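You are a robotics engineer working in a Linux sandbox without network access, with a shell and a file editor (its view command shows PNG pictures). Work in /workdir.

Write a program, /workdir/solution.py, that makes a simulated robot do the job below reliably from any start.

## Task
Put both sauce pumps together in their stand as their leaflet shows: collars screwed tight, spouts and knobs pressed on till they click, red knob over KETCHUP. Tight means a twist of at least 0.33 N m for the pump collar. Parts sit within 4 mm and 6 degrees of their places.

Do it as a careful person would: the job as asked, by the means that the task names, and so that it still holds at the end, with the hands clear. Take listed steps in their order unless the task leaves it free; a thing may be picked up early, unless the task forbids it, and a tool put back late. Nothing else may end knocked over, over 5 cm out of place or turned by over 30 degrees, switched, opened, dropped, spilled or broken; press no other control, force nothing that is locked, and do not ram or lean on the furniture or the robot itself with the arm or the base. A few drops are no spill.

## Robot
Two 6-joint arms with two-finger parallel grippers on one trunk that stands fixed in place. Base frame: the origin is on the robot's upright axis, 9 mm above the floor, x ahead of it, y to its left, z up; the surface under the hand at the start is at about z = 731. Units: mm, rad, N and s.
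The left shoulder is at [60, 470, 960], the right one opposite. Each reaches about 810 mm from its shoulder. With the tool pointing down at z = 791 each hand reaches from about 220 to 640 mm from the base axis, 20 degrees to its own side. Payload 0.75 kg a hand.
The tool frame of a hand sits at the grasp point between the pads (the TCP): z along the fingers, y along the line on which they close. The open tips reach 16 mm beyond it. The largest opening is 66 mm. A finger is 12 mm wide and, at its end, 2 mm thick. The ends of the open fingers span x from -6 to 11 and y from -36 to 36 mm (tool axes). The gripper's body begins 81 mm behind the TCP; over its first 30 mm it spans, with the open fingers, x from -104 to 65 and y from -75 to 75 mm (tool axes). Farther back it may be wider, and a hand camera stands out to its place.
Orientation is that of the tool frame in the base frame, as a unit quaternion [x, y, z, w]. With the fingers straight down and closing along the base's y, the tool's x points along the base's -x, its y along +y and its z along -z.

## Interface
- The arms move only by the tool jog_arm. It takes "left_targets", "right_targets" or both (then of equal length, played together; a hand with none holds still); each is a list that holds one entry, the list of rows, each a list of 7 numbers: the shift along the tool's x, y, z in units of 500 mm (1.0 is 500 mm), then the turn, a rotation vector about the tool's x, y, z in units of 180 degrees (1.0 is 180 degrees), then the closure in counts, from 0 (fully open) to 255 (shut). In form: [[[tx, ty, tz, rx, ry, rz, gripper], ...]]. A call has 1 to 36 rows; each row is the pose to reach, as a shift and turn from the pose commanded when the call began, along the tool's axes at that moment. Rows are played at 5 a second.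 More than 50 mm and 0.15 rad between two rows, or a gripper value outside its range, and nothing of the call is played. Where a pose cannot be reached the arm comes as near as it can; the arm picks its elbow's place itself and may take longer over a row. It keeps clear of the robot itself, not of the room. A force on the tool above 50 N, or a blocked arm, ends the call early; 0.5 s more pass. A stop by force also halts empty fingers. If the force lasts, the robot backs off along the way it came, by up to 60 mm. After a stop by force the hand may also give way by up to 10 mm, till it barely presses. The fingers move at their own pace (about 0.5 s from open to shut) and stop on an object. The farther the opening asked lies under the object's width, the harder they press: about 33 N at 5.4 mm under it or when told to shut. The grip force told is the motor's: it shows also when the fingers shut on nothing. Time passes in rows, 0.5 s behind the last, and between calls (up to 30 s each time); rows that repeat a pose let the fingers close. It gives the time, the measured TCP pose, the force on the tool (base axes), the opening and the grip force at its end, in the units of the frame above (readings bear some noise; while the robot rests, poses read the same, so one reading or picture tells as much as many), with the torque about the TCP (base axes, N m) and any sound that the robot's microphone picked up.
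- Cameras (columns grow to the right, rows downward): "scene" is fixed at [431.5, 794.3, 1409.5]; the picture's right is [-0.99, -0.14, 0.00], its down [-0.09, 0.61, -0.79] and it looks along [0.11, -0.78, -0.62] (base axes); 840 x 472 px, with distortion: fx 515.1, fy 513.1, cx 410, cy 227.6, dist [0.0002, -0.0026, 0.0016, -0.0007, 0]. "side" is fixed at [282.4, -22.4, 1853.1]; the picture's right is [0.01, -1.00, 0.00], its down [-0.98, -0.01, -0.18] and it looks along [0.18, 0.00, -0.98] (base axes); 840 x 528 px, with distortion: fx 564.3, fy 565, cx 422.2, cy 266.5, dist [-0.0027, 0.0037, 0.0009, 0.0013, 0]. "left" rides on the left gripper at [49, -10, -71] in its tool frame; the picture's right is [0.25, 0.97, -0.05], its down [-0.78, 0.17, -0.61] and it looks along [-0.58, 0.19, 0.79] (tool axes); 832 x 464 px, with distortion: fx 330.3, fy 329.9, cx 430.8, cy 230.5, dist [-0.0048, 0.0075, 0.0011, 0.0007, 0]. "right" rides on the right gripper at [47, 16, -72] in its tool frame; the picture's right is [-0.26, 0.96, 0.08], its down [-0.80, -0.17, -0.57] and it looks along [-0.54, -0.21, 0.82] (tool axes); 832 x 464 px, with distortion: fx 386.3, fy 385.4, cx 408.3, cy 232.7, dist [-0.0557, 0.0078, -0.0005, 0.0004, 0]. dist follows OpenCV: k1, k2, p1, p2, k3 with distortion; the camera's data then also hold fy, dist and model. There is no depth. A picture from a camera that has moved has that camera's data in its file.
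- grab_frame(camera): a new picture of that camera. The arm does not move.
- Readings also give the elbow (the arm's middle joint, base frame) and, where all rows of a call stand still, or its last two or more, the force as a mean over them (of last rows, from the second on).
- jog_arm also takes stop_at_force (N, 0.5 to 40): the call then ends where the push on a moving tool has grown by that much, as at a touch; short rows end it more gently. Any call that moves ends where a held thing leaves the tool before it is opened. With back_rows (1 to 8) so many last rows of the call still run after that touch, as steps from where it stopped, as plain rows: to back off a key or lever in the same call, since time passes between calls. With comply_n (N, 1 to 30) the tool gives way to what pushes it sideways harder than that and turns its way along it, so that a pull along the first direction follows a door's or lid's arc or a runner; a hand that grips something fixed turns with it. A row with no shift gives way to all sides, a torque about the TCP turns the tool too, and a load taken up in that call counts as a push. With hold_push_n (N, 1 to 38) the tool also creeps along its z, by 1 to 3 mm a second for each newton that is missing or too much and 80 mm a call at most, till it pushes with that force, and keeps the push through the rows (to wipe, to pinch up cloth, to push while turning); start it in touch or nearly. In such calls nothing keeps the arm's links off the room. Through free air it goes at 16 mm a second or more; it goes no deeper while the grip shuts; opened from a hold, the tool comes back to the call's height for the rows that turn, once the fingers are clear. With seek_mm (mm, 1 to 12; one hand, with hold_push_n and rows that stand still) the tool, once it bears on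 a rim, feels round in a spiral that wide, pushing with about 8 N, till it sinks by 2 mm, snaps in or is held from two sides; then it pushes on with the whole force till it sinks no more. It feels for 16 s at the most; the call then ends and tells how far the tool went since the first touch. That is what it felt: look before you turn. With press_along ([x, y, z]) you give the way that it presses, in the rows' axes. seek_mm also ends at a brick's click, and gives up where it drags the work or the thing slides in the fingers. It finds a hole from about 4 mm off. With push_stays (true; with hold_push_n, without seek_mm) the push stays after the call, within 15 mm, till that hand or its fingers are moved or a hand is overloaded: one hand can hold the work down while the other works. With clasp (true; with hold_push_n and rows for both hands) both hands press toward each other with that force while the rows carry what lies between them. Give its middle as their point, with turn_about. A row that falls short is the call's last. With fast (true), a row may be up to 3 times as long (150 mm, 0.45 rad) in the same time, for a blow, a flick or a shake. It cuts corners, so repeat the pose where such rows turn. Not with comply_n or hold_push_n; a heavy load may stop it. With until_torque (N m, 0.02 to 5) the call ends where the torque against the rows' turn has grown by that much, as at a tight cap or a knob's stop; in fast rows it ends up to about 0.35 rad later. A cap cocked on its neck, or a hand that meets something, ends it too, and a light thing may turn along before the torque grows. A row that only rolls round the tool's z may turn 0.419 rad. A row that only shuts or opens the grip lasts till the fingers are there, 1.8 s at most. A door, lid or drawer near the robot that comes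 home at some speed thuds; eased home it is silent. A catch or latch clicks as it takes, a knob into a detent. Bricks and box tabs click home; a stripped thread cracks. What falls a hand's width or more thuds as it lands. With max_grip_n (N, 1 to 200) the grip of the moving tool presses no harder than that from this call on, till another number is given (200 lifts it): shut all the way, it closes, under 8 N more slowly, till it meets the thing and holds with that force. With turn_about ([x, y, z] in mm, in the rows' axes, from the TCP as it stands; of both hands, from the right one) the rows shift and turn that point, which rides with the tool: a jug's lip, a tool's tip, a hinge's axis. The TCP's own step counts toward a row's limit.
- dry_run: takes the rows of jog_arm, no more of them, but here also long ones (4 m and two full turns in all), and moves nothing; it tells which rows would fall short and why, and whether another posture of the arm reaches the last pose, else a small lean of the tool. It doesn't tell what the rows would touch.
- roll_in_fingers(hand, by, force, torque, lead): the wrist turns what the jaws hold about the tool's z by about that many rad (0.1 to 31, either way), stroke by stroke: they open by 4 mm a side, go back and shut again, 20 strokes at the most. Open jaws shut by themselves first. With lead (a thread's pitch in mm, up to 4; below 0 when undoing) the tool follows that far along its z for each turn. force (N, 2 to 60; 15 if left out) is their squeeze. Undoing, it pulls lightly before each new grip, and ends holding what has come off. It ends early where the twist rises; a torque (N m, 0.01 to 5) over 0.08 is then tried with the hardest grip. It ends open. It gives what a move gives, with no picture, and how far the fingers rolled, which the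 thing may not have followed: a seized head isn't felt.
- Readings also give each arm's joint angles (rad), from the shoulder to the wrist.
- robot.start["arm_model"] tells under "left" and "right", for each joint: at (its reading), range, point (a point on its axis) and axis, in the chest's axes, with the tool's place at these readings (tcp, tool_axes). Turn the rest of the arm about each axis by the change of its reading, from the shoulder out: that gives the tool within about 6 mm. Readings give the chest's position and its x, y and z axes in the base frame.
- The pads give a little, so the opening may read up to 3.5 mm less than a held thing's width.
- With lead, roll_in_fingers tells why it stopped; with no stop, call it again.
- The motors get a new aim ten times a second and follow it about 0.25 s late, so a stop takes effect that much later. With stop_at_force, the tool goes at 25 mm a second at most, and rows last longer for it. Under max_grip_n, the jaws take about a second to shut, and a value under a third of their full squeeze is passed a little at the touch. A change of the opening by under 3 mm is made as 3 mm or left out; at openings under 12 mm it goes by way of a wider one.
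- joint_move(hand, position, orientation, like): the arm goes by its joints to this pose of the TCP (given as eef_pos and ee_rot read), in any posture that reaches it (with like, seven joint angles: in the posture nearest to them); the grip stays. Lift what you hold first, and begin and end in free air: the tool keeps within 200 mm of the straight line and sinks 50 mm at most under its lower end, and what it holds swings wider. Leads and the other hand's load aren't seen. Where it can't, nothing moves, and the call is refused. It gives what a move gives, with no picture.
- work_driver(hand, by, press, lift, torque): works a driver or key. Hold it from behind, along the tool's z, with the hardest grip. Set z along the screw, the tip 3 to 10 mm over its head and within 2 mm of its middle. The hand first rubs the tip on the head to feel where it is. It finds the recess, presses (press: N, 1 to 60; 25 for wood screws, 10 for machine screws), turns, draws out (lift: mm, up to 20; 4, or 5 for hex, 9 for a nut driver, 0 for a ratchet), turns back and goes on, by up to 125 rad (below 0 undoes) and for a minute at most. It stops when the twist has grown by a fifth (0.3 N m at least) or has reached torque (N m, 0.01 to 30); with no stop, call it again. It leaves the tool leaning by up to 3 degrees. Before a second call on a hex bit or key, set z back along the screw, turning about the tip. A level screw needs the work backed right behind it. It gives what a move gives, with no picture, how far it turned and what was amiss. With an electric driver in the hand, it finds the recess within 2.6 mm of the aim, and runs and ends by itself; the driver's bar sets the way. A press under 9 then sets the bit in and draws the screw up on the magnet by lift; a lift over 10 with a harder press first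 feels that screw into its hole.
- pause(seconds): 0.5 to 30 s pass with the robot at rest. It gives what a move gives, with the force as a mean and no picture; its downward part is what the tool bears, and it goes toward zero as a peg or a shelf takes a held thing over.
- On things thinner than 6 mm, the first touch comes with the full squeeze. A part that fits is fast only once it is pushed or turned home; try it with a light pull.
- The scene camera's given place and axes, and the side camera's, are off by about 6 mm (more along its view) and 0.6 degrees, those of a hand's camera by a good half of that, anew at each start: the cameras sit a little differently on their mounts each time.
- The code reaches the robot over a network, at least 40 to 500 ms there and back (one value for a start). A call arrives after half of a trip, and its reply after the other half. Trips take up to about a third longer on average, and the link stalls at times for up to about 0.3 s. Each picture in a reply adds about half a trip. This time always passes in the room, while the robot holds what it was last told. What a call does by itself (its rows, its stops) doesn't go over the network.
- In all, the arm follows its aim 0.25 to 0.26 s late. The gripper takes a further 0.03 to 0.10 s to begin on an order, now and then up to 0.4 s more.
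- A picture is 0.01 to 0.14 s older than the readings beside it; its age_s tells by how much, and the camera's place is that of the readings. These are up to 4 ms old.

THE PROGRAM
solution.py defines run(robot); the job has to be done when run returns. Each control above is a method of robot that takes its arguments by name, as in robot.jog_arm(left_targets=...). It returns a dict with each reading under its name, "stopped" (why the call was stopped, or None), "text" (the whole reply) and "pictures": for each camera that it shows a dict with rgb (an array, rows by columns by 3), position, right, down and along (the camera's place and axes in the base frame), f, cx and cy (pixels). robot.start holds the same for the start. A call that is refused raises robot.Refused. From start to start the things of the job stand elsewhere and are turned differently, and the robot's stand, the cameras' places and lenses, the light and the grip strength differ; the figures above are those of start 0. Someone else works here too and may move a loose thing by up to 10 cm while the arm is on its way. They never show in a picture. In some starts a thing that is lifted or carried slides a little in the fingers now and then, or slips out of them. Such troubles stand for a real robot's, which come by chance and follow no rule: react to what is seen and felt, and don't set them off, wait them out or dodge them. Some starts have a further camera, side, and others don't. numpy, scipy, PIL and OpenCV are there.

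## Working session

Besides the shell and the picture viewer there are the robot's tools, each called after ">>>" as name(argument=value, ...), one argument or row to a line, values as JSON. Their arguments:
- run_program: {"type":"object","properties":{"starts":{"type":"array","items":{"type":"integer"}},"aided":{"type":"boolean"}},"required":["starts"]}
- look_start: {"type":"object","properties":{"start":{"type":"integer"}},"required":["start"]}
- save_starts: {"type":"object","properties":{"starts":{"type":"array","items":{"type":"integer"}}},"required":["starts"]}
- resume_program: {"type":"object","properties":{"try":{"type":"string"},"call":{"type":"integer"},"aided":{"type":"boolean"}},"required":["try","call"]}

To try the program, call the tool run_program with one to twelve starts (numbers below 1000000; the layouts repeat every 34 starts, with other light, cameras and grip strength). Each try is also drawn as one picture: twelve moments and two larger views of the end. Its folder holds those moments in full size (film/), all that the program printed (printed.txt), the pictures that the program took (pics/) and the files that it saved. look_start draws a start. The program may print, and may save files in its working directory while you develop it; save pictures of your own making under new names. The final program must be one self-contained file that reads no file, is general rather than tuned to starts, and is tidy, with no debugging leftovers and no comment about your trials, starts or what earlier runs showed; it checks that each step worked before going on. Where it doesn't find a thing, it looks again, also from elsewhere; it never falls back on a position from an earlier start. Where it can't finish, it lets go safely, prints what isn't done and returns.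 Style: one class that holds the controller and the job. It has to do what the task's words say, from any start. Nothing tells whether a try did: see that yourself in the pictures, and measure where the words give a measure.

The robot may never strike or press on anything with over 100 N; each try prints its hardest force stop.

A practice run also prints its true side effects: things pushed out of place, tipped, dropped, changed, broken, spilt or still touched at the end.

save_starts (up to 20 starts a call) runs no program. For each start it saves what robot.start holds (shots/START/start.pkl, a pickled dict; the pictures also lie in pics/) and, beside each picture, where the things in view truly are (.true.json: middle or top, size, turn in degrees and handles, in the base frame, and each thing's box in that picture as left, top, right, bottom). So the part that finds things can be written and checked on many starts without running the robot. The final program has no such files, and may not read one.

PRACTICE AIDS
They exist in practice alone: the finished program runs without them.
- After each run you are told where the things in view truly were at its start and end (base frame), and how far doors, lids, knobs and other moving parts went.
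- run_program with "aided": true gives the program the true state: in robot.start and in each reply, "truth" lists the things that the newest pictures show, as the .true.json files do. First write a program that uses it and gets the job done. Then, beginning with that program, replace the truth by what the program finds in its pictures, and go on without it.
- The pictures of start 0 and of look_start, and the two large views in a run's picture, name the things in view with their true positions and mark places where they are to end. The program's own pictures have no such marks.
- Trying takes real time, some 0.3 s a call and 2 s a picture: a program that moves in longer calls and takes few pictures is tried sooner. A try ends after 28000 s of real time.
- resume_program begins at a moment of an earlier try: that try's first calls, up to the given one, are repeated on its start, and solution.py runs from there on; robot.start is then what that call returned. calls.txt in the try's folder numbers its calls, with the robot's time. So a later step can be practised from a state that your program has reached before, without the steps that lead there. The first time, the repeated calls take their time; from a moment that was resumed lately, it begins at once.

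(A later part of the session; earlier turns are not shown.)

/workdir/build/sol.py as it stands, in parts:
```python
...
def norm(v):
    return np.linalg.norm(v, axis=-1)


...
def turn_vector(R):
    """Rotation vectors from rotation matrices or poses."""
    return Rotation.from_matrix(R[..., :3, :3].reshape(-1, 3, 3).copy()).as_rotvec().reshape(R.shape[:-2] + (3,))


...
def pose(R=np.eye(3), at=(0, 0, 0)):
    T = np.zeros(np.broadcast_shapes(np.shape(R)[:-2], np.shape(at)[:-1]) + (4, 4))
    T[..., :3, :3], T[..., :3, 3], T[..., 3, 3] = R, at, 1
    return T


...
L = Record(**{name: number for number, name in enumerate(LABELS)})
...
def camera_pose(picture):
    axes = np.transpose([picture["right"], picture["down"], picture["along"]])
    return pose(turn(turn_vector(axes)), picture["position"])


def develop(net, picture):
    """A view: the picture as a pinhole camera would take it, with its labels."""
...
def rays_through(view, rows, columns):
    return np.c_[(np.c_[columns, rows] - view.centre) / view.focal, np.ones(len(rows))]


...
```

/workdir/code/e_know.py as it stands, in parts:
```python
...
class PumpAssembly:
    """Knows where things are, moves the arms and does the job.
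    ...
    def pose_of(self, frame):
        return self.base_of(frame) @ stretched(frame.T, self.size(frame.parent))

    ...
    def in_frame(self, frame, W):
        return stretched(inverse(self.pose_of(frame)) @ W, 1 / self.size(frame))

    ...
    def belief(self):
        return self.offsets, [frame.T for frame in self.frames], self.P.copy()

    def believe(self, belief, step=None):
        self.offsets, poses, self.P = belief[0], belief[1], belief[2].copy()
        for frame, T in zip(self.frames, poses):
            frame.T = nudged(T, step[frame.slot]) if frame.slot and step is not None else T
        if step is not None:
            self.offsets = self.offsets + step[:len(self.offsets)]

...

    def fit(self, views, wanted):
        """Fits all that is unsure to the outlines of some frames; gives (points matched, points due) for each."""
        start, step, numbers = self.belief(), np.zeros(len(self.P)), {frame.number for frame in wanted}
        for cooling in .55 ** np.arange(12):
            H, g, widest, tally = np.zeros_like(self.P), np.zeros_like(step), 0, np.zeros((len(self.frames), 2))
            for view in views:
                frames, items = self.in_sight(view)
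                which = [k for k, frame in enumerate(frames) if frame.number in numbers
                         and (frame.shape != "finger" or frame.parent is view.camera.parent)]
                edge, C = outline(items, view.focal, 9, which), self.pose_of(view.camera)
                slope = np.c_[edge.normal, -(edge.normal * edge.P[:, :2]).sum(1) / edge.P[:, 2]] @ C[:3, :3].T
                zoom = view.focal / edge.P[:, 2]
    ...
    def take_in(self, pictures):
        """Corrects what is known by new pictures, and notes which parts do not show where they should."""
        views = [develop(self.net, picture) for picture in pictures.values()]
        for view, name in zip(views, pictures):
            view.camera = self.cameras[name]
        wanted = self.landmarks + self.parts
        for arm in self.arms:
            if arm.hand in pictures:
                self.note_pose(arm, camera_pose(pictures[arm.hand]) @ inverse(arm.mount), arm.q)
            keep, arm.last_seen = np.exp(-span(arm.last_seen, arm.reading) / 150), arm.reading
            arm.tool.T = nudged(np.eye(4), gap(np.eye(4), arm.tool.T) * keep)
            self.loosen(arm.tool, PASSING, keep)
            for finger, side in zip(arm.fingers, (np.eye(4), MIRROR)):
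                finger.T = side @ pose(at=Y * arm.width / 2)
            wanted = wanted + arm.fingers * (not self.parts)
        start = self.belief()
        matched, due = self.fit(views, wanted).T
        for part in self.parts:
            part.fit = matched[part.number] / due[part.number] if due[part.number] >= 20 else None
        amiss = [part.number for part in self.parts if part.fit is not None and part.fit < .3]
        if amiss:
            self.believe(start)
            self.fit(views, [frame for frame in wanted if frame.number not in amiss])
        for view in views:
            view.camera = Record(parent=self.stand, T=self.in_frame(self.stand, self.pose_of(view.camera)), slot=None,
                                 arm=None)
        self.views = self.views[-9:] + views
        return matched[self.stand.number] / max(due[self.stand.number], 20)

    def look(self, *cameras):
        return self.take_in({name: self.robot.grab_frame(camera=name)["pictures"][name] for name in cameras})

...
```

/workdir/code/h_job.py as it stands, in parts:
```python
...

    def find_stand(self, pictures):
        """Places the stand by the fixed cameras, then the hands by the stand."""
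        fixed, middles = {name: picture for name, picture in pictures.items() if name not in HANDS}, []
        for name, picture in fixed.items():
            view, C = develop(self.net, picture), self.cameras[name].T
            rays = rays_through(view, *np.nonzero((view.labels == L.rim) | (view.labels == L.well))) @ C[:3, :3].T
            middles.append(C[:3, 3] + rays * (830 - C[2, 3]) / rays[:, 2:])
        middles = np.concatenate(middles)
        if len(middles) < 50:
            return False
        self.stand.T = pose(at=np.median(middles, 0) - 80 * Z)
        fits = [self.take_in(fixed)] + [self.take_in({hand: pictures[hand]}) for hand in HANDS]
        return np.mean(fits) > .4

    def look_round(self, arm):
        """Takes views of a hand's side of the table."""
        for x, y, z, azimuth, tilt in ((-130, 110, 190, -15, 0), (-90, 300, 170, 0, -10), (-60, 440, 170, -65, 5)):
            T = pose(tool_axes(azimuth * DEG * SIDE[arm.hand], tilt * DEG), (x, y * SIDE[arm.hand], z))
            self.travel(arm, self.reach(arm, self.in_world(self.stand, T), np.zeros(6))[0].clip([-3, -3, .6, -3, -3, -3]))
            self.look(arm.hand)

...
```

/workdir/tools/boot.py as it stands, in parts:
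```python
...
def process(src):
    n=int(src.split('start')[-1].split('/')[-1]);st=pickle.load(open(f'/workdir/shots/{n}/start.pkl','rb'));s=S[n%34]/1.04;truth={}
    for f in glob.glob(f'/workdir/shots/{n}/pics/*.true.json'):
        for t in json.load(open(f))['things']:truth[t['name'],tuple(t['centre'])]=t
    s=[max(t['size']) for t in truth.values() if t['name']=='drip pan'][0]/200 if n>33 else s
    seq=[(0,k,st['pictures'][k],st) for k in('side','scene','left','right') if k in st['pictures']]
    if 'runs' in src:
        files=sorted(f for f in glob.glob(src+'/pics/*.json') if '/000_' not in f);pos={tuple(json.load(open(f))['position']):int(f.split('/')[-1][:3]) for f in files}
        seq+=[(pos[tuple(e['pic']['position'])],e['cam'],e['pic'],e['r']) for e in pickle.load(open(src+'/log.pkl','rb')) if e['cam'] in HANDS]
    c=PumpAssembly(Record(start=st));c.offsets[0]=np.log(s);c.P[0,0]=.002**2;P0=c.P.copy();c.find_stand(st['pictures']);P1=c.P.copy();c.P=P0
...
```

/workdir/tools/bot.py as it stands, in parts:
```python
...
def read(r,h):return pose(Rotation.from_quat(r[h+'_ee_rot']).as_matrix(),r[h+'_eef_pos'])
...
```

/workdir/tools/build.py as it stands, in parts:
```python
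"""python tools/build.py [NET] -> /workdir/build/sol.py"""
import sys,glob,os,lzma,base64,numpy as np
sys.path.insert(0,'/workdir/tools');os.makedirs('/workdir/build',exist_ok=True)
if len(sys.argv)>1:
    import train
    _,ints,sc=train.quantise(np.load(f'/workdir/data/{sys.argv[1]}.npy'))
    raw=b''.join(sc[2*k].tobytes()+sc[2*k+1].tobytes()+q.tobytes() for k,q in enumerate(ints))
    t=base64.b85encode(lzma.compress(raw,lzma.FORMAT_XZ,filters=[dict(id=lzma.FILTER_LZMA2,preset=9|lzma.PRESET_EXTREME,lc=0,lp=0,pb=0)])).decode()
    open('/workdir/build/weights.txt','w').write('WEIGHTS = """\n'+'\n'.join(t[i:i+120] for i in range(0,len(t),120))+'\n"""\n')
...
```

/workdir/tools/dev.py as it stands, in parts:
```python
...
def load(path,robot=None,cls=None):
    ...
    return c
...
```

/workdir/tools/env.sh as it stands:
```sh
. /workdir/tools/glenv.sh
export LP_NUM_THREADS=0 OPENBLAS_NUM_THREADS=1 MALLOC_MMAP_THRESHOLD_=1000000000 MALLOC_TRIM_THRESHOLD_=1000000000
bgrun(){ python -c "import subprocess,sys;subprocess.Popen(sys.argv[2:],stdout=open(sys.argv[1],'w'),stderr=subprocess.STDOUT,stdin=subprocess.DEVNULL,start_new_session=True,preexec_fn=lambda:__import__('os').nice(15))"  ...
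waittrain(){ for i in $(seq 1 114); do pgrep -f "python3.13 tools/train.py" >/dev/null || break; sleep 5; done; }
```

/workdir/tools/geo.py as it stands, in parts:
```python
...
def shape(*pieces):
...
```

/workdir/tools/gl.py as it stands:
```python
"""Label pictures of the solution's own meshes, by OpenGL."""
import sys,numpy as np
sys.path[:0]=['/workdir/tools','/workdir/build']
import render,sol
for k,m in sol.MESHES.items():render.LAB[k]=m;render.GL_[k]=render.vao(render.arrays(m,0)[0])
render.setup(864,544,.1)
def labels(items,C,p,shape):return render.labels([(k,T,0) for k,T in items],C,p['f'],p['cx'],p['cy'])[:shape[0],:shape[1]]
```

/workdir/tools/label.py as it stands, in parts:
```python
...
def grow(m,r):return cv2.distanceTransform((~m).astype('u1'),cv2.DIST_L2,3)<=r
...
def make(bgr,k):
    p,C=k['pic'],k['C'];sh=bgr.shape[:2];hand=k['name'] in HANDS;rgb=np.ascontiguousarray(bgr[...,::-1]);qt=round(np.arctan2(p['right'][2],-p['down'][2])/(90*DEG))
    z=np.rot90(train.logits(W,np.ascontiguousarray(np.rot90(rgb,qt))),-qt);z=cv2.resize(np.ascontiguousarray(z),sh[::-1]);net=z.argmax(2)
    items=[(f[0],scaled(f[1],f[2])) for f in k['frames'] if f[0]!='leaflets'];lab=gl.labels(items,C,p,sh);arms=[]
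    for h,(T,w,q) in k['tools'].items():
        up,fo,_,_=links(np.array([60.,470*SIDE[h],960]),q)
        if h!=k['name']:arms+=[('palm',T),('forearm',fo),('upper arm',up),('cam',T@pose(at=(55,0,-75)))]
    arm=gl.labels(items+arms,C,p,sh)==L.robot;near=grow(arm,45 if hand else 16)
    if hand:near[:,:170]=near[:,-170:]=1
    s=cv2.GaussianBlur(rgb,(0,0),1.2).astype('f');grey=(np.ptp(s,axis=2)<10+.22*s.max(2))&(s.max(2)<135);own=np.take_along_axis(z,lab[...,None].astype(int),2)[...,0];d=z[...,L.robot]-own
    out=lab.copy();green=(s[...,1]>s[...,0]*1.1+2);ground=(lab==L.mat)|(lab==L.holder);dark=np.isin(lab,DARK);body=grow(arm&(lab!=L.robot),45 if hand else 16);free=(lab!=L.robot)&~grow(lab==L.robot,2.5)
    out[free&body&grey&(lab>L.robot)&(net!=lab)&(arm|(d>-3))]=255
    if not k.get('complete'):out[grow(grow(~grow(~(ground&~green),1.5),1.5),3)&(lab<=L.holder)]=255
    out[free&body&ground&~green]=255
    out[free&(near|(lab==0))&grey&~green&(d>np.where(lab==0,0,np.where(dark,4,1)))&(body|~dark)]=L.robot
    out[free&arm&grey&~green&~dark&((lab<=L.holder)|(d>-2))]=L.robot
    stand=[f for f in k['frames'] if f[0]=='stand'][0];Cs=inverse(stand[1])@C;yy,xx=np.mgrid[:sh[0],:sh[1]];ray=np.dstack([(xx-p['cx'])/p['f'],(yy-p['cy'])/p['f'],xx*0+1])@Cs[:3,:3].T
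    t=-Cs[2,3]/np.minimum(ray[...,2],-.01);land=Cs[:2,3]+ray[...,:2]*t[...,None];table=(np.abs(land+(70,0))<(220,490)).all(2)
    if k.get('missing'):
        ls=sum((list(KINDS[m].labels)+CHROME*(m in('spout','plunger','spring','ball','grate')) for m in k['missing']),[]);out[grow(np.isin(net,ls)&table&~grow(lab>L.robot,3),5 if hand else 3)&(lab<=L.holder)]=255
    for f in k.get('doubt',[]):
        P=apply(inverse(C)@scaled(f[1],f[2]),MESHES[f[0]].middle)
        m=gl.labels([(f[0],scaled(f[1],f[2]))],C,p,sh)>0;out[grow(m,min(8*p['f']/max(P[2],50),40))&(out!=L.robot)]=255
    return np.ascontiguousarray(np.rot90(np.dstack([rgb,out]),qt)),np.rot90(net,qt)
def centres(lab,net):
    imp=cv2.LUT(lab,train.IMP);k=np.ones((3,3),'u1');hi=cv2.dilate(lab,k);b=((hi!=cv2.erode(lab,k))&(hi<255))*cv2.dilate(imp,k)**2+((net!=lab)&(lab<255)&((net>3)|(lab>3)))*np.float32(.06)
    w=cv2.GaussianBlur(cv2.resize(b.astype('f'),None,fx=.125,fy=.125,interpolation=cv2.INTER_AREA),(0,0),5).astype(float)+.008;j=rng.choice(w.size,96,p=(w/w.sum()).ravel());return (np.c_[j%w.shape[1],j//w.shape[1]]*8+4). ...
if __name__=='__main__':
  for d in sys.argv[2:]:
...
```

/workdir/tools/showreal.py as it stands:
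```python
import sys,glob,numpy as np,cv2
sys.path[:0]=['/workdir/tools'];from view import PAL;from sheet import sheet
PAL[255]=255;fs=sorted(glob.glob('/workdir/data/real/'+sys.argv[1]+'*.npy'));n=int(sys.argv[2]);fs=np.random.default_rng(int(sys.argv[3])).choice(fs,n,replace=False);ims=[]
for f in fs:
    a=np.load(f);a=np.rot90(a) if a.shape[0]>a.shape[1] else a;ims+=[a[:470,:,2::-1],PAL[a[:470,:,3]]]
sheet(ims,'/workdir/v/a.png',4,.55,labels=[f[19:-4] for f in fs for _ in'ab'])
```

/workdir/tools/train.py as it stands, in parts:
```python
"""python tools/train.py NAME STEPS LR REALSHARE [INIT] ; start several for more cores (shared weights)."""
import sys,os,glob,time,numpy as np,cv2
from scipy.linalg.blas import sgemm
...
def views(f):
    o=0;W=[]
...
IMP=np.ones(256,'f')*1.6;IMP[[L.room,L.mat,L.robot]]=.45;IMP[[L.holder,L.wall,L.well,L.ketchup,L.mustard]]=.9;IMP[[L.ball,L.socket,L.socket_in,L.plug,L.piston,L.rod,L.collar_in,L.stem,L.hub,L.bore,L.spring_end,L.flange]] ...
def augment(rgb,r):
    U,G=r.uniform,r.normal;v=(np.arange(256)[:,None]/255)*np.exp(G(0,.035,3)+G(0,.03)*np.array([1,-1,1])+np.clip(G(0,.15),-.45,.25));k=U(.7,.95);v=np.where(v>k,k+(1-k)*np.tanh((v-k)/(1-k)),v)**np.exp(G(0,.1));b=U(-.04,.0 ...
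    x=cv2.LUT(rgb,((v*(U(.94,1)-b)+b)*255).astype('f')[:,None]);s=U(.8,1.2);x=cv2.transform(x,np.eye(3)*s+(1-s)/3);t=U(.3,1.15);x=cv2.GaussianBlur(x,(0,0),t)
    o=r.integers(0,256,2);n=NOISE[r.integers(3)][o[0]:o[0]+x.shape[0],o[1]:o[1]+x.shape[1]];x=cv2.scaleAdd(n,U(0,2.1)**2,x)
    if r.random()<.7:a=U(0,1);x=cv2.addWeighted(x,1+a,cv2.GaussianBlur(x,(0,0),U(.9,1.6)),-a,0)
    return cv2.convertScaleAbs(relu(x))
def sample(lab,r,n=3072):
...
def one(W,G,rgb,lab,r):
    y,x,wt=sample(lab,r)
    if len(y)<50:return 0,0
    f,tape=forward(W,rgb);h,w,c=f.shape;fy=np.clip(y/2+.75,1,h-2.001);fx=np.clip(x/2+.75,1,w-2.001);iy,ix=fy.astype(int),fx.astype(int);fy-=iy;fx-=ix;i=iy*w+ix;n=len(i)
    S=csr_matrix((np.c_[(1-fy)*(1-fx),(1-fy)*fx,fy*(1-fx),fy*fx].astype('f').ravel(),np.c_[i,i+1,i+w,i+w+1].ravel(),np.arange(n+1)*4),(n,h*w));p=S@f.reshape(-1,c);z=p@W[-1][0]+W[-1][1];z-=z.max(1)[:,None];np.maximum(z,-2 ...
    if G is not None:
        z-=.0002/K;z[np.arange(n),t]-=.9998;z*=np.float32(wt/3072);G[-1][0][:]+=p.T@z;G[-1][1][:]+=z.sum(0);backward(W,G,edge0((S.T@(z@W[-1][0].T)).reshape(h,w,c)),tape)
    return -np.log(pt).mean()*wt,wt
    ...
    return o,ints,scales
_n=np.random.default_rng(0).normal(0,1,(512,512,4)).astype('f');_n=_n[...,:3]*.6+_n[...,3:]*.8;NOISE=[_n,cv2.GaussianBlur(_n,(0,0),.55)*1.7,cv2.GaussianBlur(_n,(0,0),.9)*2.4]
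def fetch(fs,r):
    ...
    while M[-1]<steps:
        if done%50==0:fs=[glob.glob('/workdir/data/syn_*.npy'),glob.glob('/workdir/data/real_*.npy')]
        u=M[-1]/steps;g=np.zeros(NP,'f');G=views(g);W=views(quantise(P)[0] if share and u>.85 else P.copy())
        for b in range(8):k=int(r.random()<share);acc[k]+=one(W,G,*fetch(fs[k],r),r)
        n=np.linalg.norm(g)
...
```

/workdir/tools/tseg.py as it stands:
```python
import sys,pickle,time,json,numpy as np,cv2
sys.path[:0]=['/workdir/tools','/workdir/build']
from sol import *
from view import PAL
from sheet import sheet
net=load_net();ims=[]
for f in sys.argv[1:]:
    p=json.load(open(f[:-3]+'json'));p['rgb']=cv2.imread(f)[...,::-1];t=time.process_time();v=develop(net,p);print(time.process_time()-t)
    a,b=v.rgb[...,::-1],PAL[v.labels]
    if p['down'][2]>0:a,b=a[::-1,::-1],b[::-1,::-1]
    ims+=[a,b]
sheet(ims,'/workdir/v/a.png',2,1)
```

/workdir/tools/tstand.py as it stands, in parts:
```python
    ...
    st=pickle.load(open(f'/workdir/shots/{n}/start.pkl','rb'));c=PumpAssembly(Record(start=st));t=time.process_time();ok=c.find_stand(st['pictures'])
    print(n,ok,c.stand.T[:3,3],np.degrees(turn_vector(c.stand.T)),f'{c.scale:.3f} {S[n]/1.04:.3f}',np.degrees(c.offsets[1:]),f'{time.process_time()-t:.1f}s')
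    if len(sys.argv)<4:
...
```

View /workdir/v/a.png

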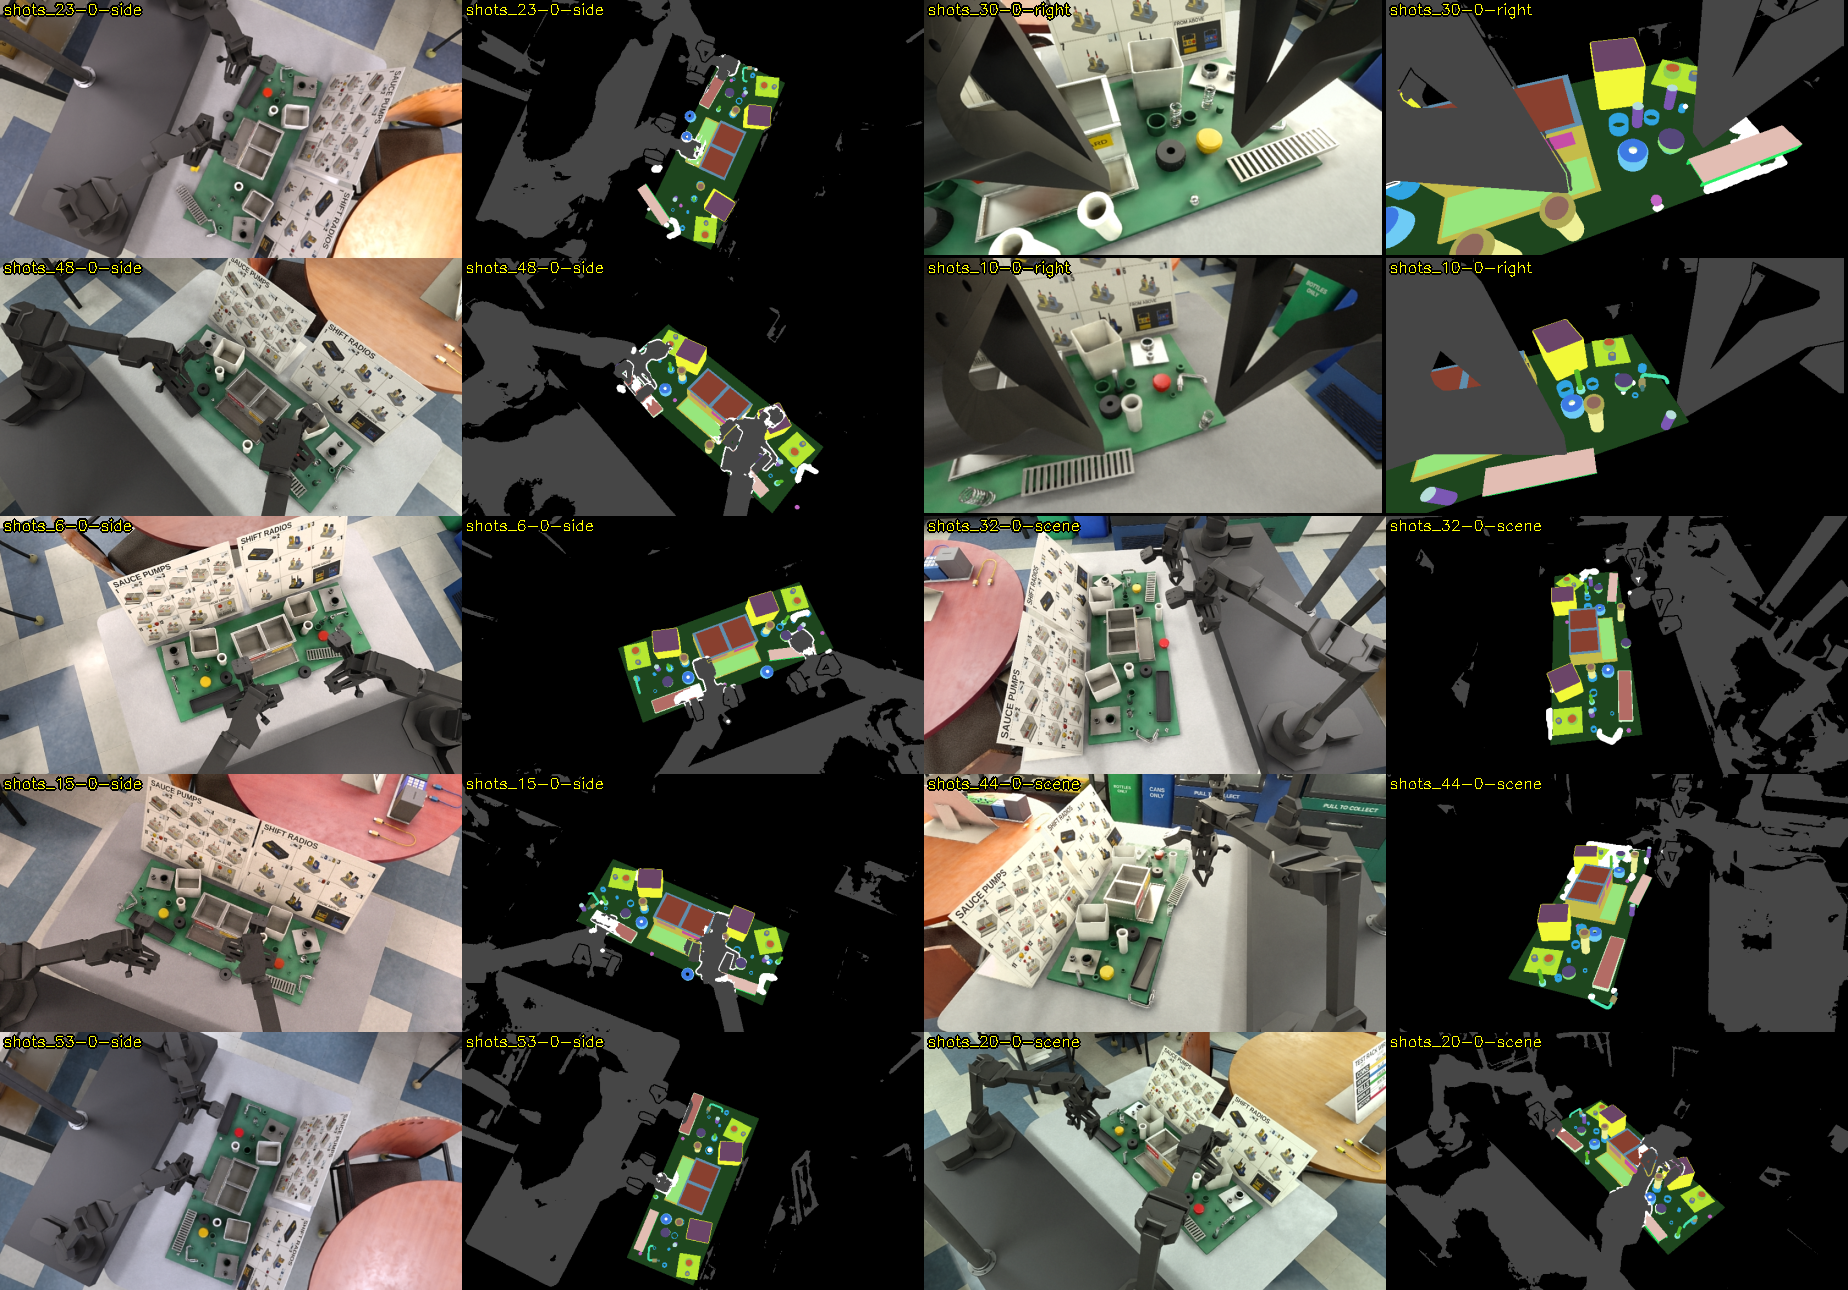

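```bash
cd /workdir; . tools/env.sh; python - <<'EOF'
p='/workdir/tools/label.py';s=open(p).read()
s=s.replace("free=(lab!=L.robot)&~grow(lab==L.robot,2.5)","free=(lab!=L.robot)&(body|~grow(lab==L.robot,2.5))")
s=s.replace("""    stand=[f for""","""    out[(lab==0)&grey&((~grow(lab==L.robot,12)&~(arm&(out==L.robot)))|(d>0)&~arm)]=254
    out[~free&(lab>0)&(lab!=L.robot)&grow((out==L.robot)&free,3)]=255
    stand=[f for""")
s=s.replace("def centres(lab,net):\n","def centres(lab,net):\n    lab=lab*(lab!=254)\n")
open(p,'w').write(s)
p='/workdir/tools/train.py';s=open(p).read()
s=s.replace("    y,x,wt=sample(lab,r)\n","    y,x,wt=sample(lab*(lab!=254),r)\n")
s=s.replace("t=lab[y,x];pt=","t=lab[y,x];t=np.where(t==254,L.robot*(z[:,L.robot]>z[:,0]),t);pt=")
s=s.replace("if __name__=='__main__':","""def index():
    I=sum((pickle.load(open(f,'rb')) for f in glob.glob('/workdir/data/real/*.idx')),[]);w=np.array([i[2] for i in I])**.7;return I,np.cumsum(w/max(w.sum(),1e-9))
def fetch_real(ix,r):
    f,cs,_=ix[0][np.searchsorted(ix[1],r.random()*.99999)]
    try:a=np.load(f,mmap_mode='r')
    except Exception:return fetch_real(ix,r)
    H,Wd=a.shape[:2];h,w=[(256,256),(256,256),(224,320),(320,416)][r.integers(4)];c=cs[r.integers(len(cs))]+r.normal(0,25,2);u=r.random()
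    if u<.45:
        x,y=np.clip(c-[w/2,h/2],0,[Wd-w,H-h]).astype(int);a=a[y:y+h,x:x+w];rgb,lab=a[...,:3],a[...,3]
    else:
        s=np.exp(r.normal(0,.16));c=np.clip(c,np.array([w,h])*.42/s,[Wd-w*.42/s,H-h*.42/s]);A=cv2.getRotationMatrix2D(tuple(c),r.normal(0,14),s);A[:,2]+=np.array([w,h])/2-c
        rgb=cv2.warpAffine(a,A,(w,h),flags=cv2.INTER_CUBIC,borderMode=cv2.BORDER_REPLICATE)[...,:3];lab=cv2.warpAffine(a,A,(w,h),flags=cv2.INTER_NEAREST,borderValue=(255,)*4)[...,3]
    if r.random()<.5:rgb,lab=rgb[:,::-1],lab[:,::-1]
    if r.random()<.02+.4*f.endswith('side.npy'):k=r.integers(4);rgb,lab=np.rot90(rgb,k),np.rot90(lab,k)
    return augment(np.ascontiguousarray(rgb),r,.6),np.ascontiguousarray(lab)
if __name__=='__main__':""").replace("import sys,os,glob,time,","import sys,os,glob,time,pickle,")
s=s.replace("def augment(rgb,r):","def augment(rgb,r,m=1):").replace("t=U(.3,1.15);","t=.3+.85*U(0,1)**(1/m**2);").replace("U(0,2.1)**2,x)","U(0,2.1)**2*m,x)").replace("if r.random()<.7:a=U(0,1)","if r.random()<.7*m:a=U(0,m)")
s=s.replace("glob.glob('/workdir/data/real_*.npy')]","index()]").replace("*fetch(fs[k],r),r)","*(fetch,fetch_real)[k](fs[k],r),r)")
open(p,'w').write(s)
EOF
rm -rf boot/shots_30 boot/shots_43 data/real; (python tools/label.py n1 boot/runs_* > /tmp/b1.log 2>&1 &); python tools/label.py n1 boot/shots_* >/dev/null; sleep 40; cat /tmp/b1.log; rm /dev/shm/n1.bin
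bgrun /tmp/train11.log python tools/train.py n2 5000 0.0016 0.5 data/n1.npy; sleep 3; bgrun /tmp/train12.log python tools/train.py n2 5000 0.0016 0.5; python tools/showreal.py runs_006 10 1; sleep 200; cat /tmp/train11.log
```

```text
runs_006_start3 65 of 68; runs_006_start6 71 of 74; runs_010_start10 70 of 74; runs_010_start17 69 of 72; runs_010_start23 71 of 72; Traceback (most recent call last):
  File "/workdir/tools/train.py", line 120, in <module>
    for b in range(8):k=int(r.random()<share);acc[k]+=one(W,G,*(fetch,fetch_real)[k](fs[k],r),r)
                                                               ~~~~~~~~~~~~~~~~~~~~~^^^^^^^^^
  File "/workdir/tools/train.py", line 110, in fetch_real
    return augment(np.ascontiguousarray(rgb),r,.6),np.ascontiguousarray(lab)
           ~~~~~~~^^^^^^^^^^^^^^^^^^^^^^^^^^^^^^^^
  File "/workdir/tools/train.py", line 66, in augment
    o=r.integers(0,256,2);n=NOISE[r.integers(3)][o[0]:o[0]+x.shape[0],o[1]:o[1]+x.shape[1]];x=cv2.scaleAdd(n,U(0,2.1)**2*m,x)
                                                                                              ~~~~~~~~~~~~^^^^^^^^^^^^^^^^^^^
cv2.error: OpenCV(4.12.0) /io/opencv/modules/core/src/matmul.dispatch.cpp:657: error: (-215:Assertion failed) src1.size == src2.size in function 'scaleAdd'
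```

View /workdir/v/a.png

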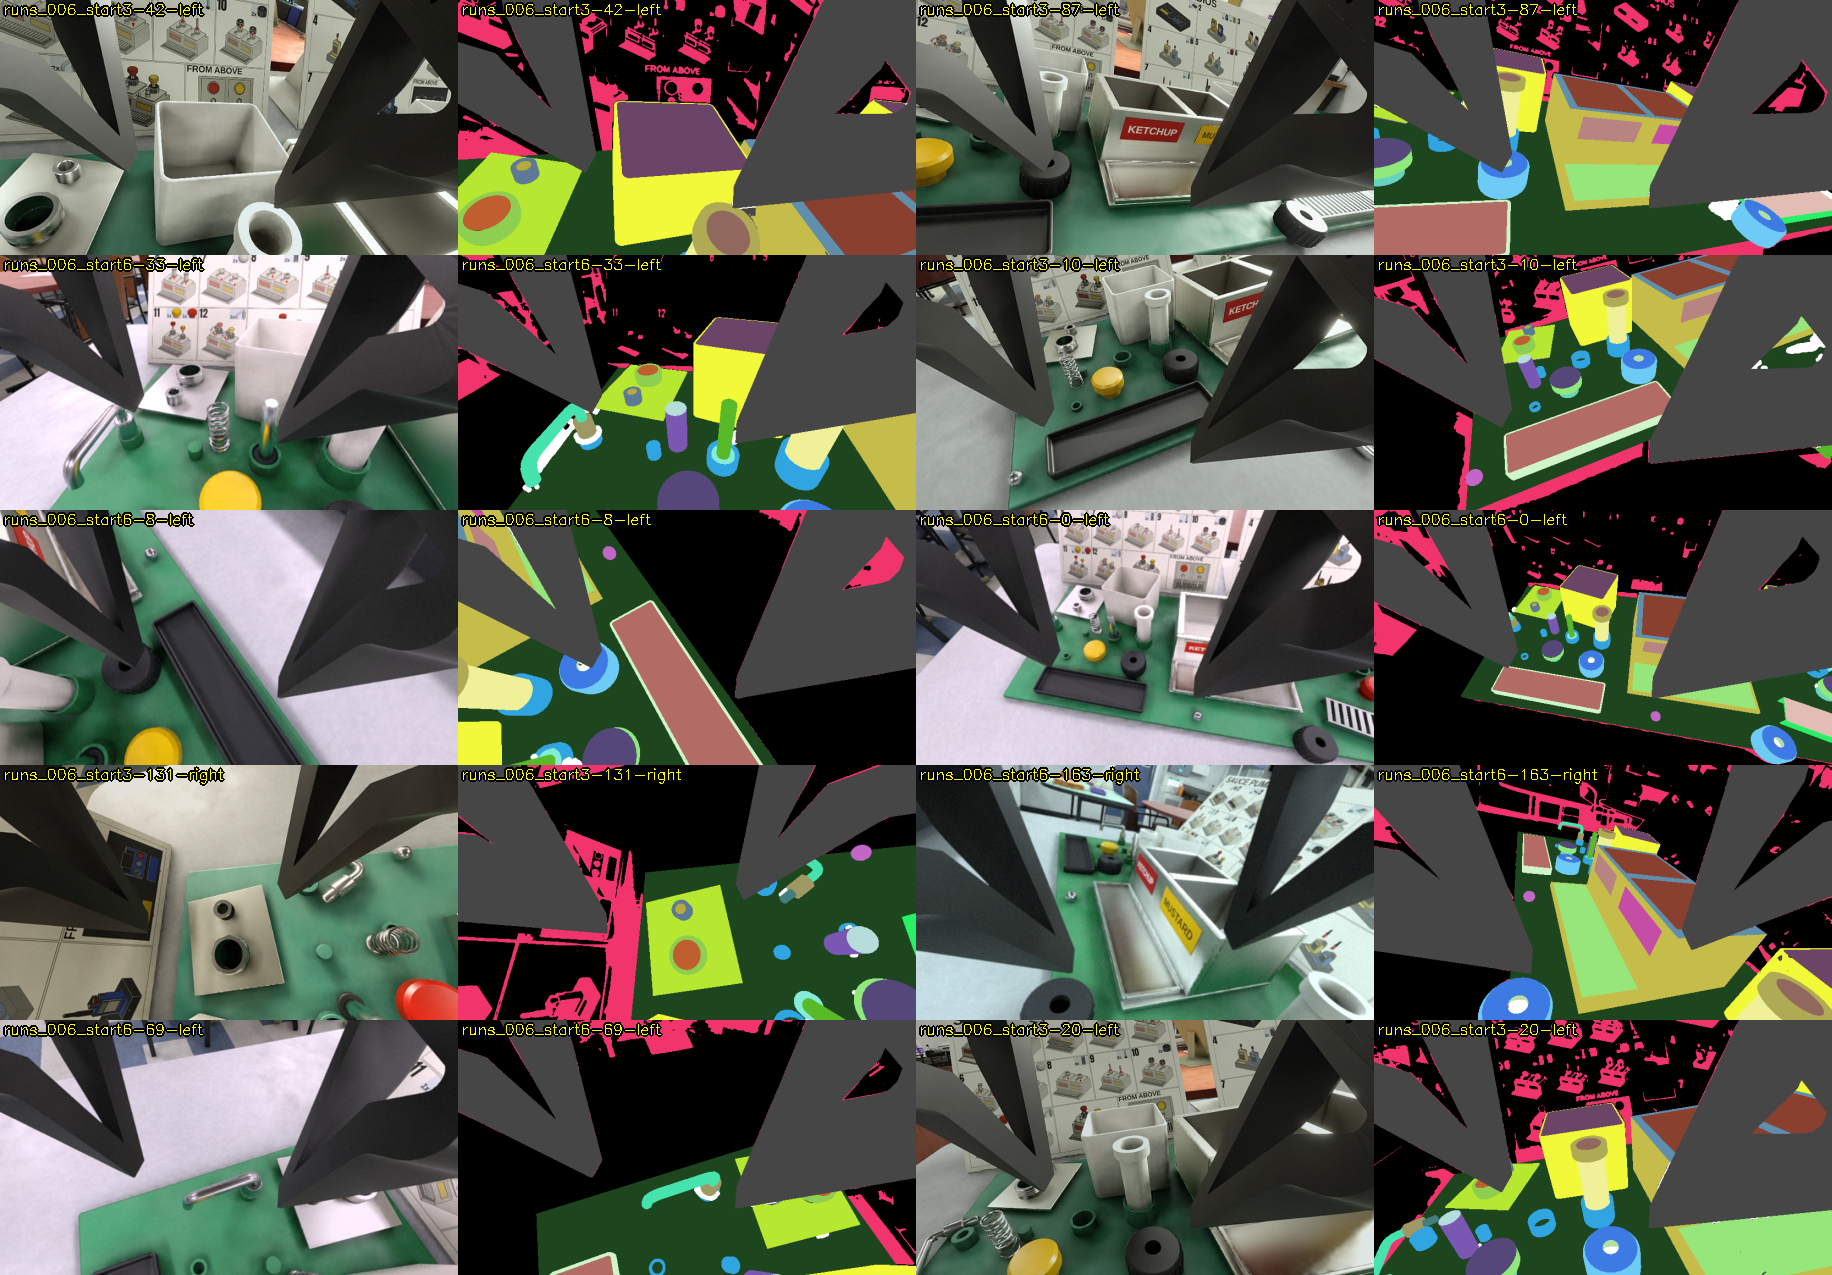

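```bash
cd /workdir; . tools/env.sh; sed -i 's/normal(0,1,(512,512,4))/normal(0,1,(680,680,4))/' tools/train.py; python - <<'EOF'
import pickle
p='/workdir/data/real/runs_006_start6.idx';I=pickle.load(open(p,'rb'));pickle.dump([i for i in I if 'right' not in i[0]],open(p,'wb'))
EOF
rm /dev/shm/n2.bin; cat >> tools/env.sh <<'EOF'
train2(){ rm -f /dev/shm/n*.bin; bgrun /tmp/train11.log python tools/train.py "$@"; sleep 3; bgrun /tmp/train12.log python tools/train.py "$@"; }
EOF
. tools/env.sh; train2 n2 5000 0.0016 0.5 data/n1.npy
sleep 20; cat /tmp/train11.log;  timeout 540 bash -c '. tools/env.sh; waittrain'; cat /tmp/train11.log
```

```text
494 [0.84   0.7601] 80
997 [0.9353 0.6553] 159
1499 [0.9409 0.6074] 236
2000 [0.9304 0.5846] 315
2500 [0.8792 0.541 ] 394
3001 [0.8453 0.5088] 475
3499 [0.824  0.4851] 554
```

```bash
cd /workdir; . tools/env.sh; python - <<'EOF'
p='/workdir/code/e_know.py';s=open(p).read()
s=s.replace('''    def fit(self, views, wanted):
        """Fits all that is unsure to the outlines of some frames; gives (points matched, points due) for each."""
        start, step, numbers = self.belief(), np.zeros(len(self.P)), {frame.number for frame in wanted}
''','''    def fit(self, views, wanted, shaken=False):
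        """Fits all that is unsure to the outlines of some frames; gives (points matched, points due) for each."""
        start, step, numbers = self.belief(), np.zeros(len(self.P)), {frame.number for frame in wanted}
        if shaken:
            step = self.random.multivariate_normal(step, self.P, check_valid="ignore", method="eigh")
            self.believe(start, step)
''')
a=s.index("        start = self.belief()\n        matched, due = self.fit(views, wanted).T");b=s.index("    def look(self")
s=s[:a]+'''        start, tries = self.belief(), []
        while len(tries) < (2 if self.parts else 12) and not any(found.quality > .62 for found in tries):
            matched, due = self.fit(views, wanted + fingers, bool(tries)).T
            quality = sum(matched[frame.number] for frame in wanted) / (sum(due[frame.number] for frame in wanted) + 10)
            tries.append(Record(quality=quality, belief=self.belief(), matched=matched, due=due))
            self.believe(start)
        best = max(tries, key=lambda found: found.quality)
        for part in self.parts:
            part.fit = best.matched[part.number] / best.due[part.number] if best.due[part.number] >= 20 else None
        amiss = [part.number for part in self.parts if part.fit is not None and part.fit < .3]
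        if amiss:
            self.fit(views, [frame for frame in wanted if frame.number not in amiss])
        elif best.quality > .4 or self.parts:
            self.believe(best.belief)
        else:
            return 0
        for view in views:
            view.camera = Record(parent=self.stand, T=self.in_frame(self.stand, self.pose_of(view.camera)), slot=None,
                                 arm=None)
        self.views = self.views[-9:] + views
        return best.quality

'''+s[b:]
s=s.replace("        wanted = self.landmarks + self.parts\n","        wanted, fingers = self.landmarks + self.parts, []\n").replace("            wanted = wanted + arm.fingers * (not self.parts)\n","            fingers += arm.fingers * (not self.parts)\n")
open(p,'w').write(s)
p='/workdir/code/h_job.py';s=open(p).read()
a=s.index("    def find_stand");b=s.index("    def look_round")
s=s[:a]+'''    def find_stand(self, pictures):
        """Places the stand by the pictures, then each camera by the stand."""
        tops = []
        for picture in pictures.values():
            view, C = develop(self.net, picture), camera_pose(picture)
            rays = rays_through(view, *np.nonzero((view.labels == L.rim) | (view.labels == L.well))) @ C[:3, :3].T
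            points = C[:3, 3] + rays * (830 - C[2, 3]) / rays[:, 2:]
            tops.append(points[self.random.random(len(rays)) < (norm(points - C[:3, 3]) / view.focal / 2) ** 2])
        tops = np.concatenate(tops)
        tops = tops[norm(tops[:, :2]) < 900]
        if len(tops) < 50:
            return False
        self.stand.T = pose(at=np.median(tops, 0) - 80 * Z)
        return any([self.take_in({name: pictures[name]}) for name in sorted(pictures, reverse=True)])

'''+s[b:]
open(p,'w').write(s)
EOF
waittrain; python tools/build.py n2; python - <<'EOF'
p='/workdir/tools/tstand.py';s=open(p).read()
s=s.replace("S=json","Q=[];_t=PumpAssembly.take_in\ndef ti(c,p):r=_t(c,p);Q.append(round(r*100));return r\nPumpAssembly.take_in=ti\nS=json").replace("np.degrees(c.offsets[1:]),","Q[-4:],").replace("S[n]/1.04","S[n%34]/1.04").replace("np.degrees(turn_vector(c.stand.T))","np.degrees(turn_vector(c.stand.T))[2:]")
open(p,'w').write(s)
EOF
python tools/tstand.py 0 1 3 6 11 18 20 23 30 43;python tools/tseg.py runs/008_start6/pics/$(ls runs/008_start6/pics | grep right.png | sed -n 12p) shots/30/pics/000_right.png shots/43/pics/000_scene.png
```

```text
1473 lines 406428 bytes
0 True [589.2 -40.  743.1] [-5.9] 0.941 0.947 [65, 63, 70, 60] 2.2s
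1 True [589.  -46.2 762.3] [-0.7] 0.951 0.958 [74, 64, 73, 0] 1.8s
3 True [632.7 -24.6 742.9] [2.3] 0.941 0.936 [67, 53, 71, 74] 1.8s
6 True [568.4 -32.4 758.2] [0.9] 0.982 0.982 [56, 50, 68, 70] 2.5s
11 True [559.9   0.7 748.7] [3.8] 0.960 0.959 [63, 51, 72, 59] 2.7s
18 True [574.7 -18.4 751.8] [3.1] 0.966 0.977 [63, 65, 67, 72] 1.3s
20 True [583.9 -86.2 748.2] [-5.3] 0.971 0.967 [43, 55, 67, 77] 2.3s
23 True [548.2 -22.8 743.2] [-4.6] 0.944 0.940 [43, 63, 70, 68] 1.8s
30 True [538.9  63.4 751.1] [4.1] 0.978 0.979 [63, 0, 71, 58] 2.6s
43 True [ 556.1 -129.1  753.1] [-0.8] 0.939 0.943 [43, 59, 71, 66] 2.3s
0.12223780300000003
0.11633466999999997
0.12054591300000006
```

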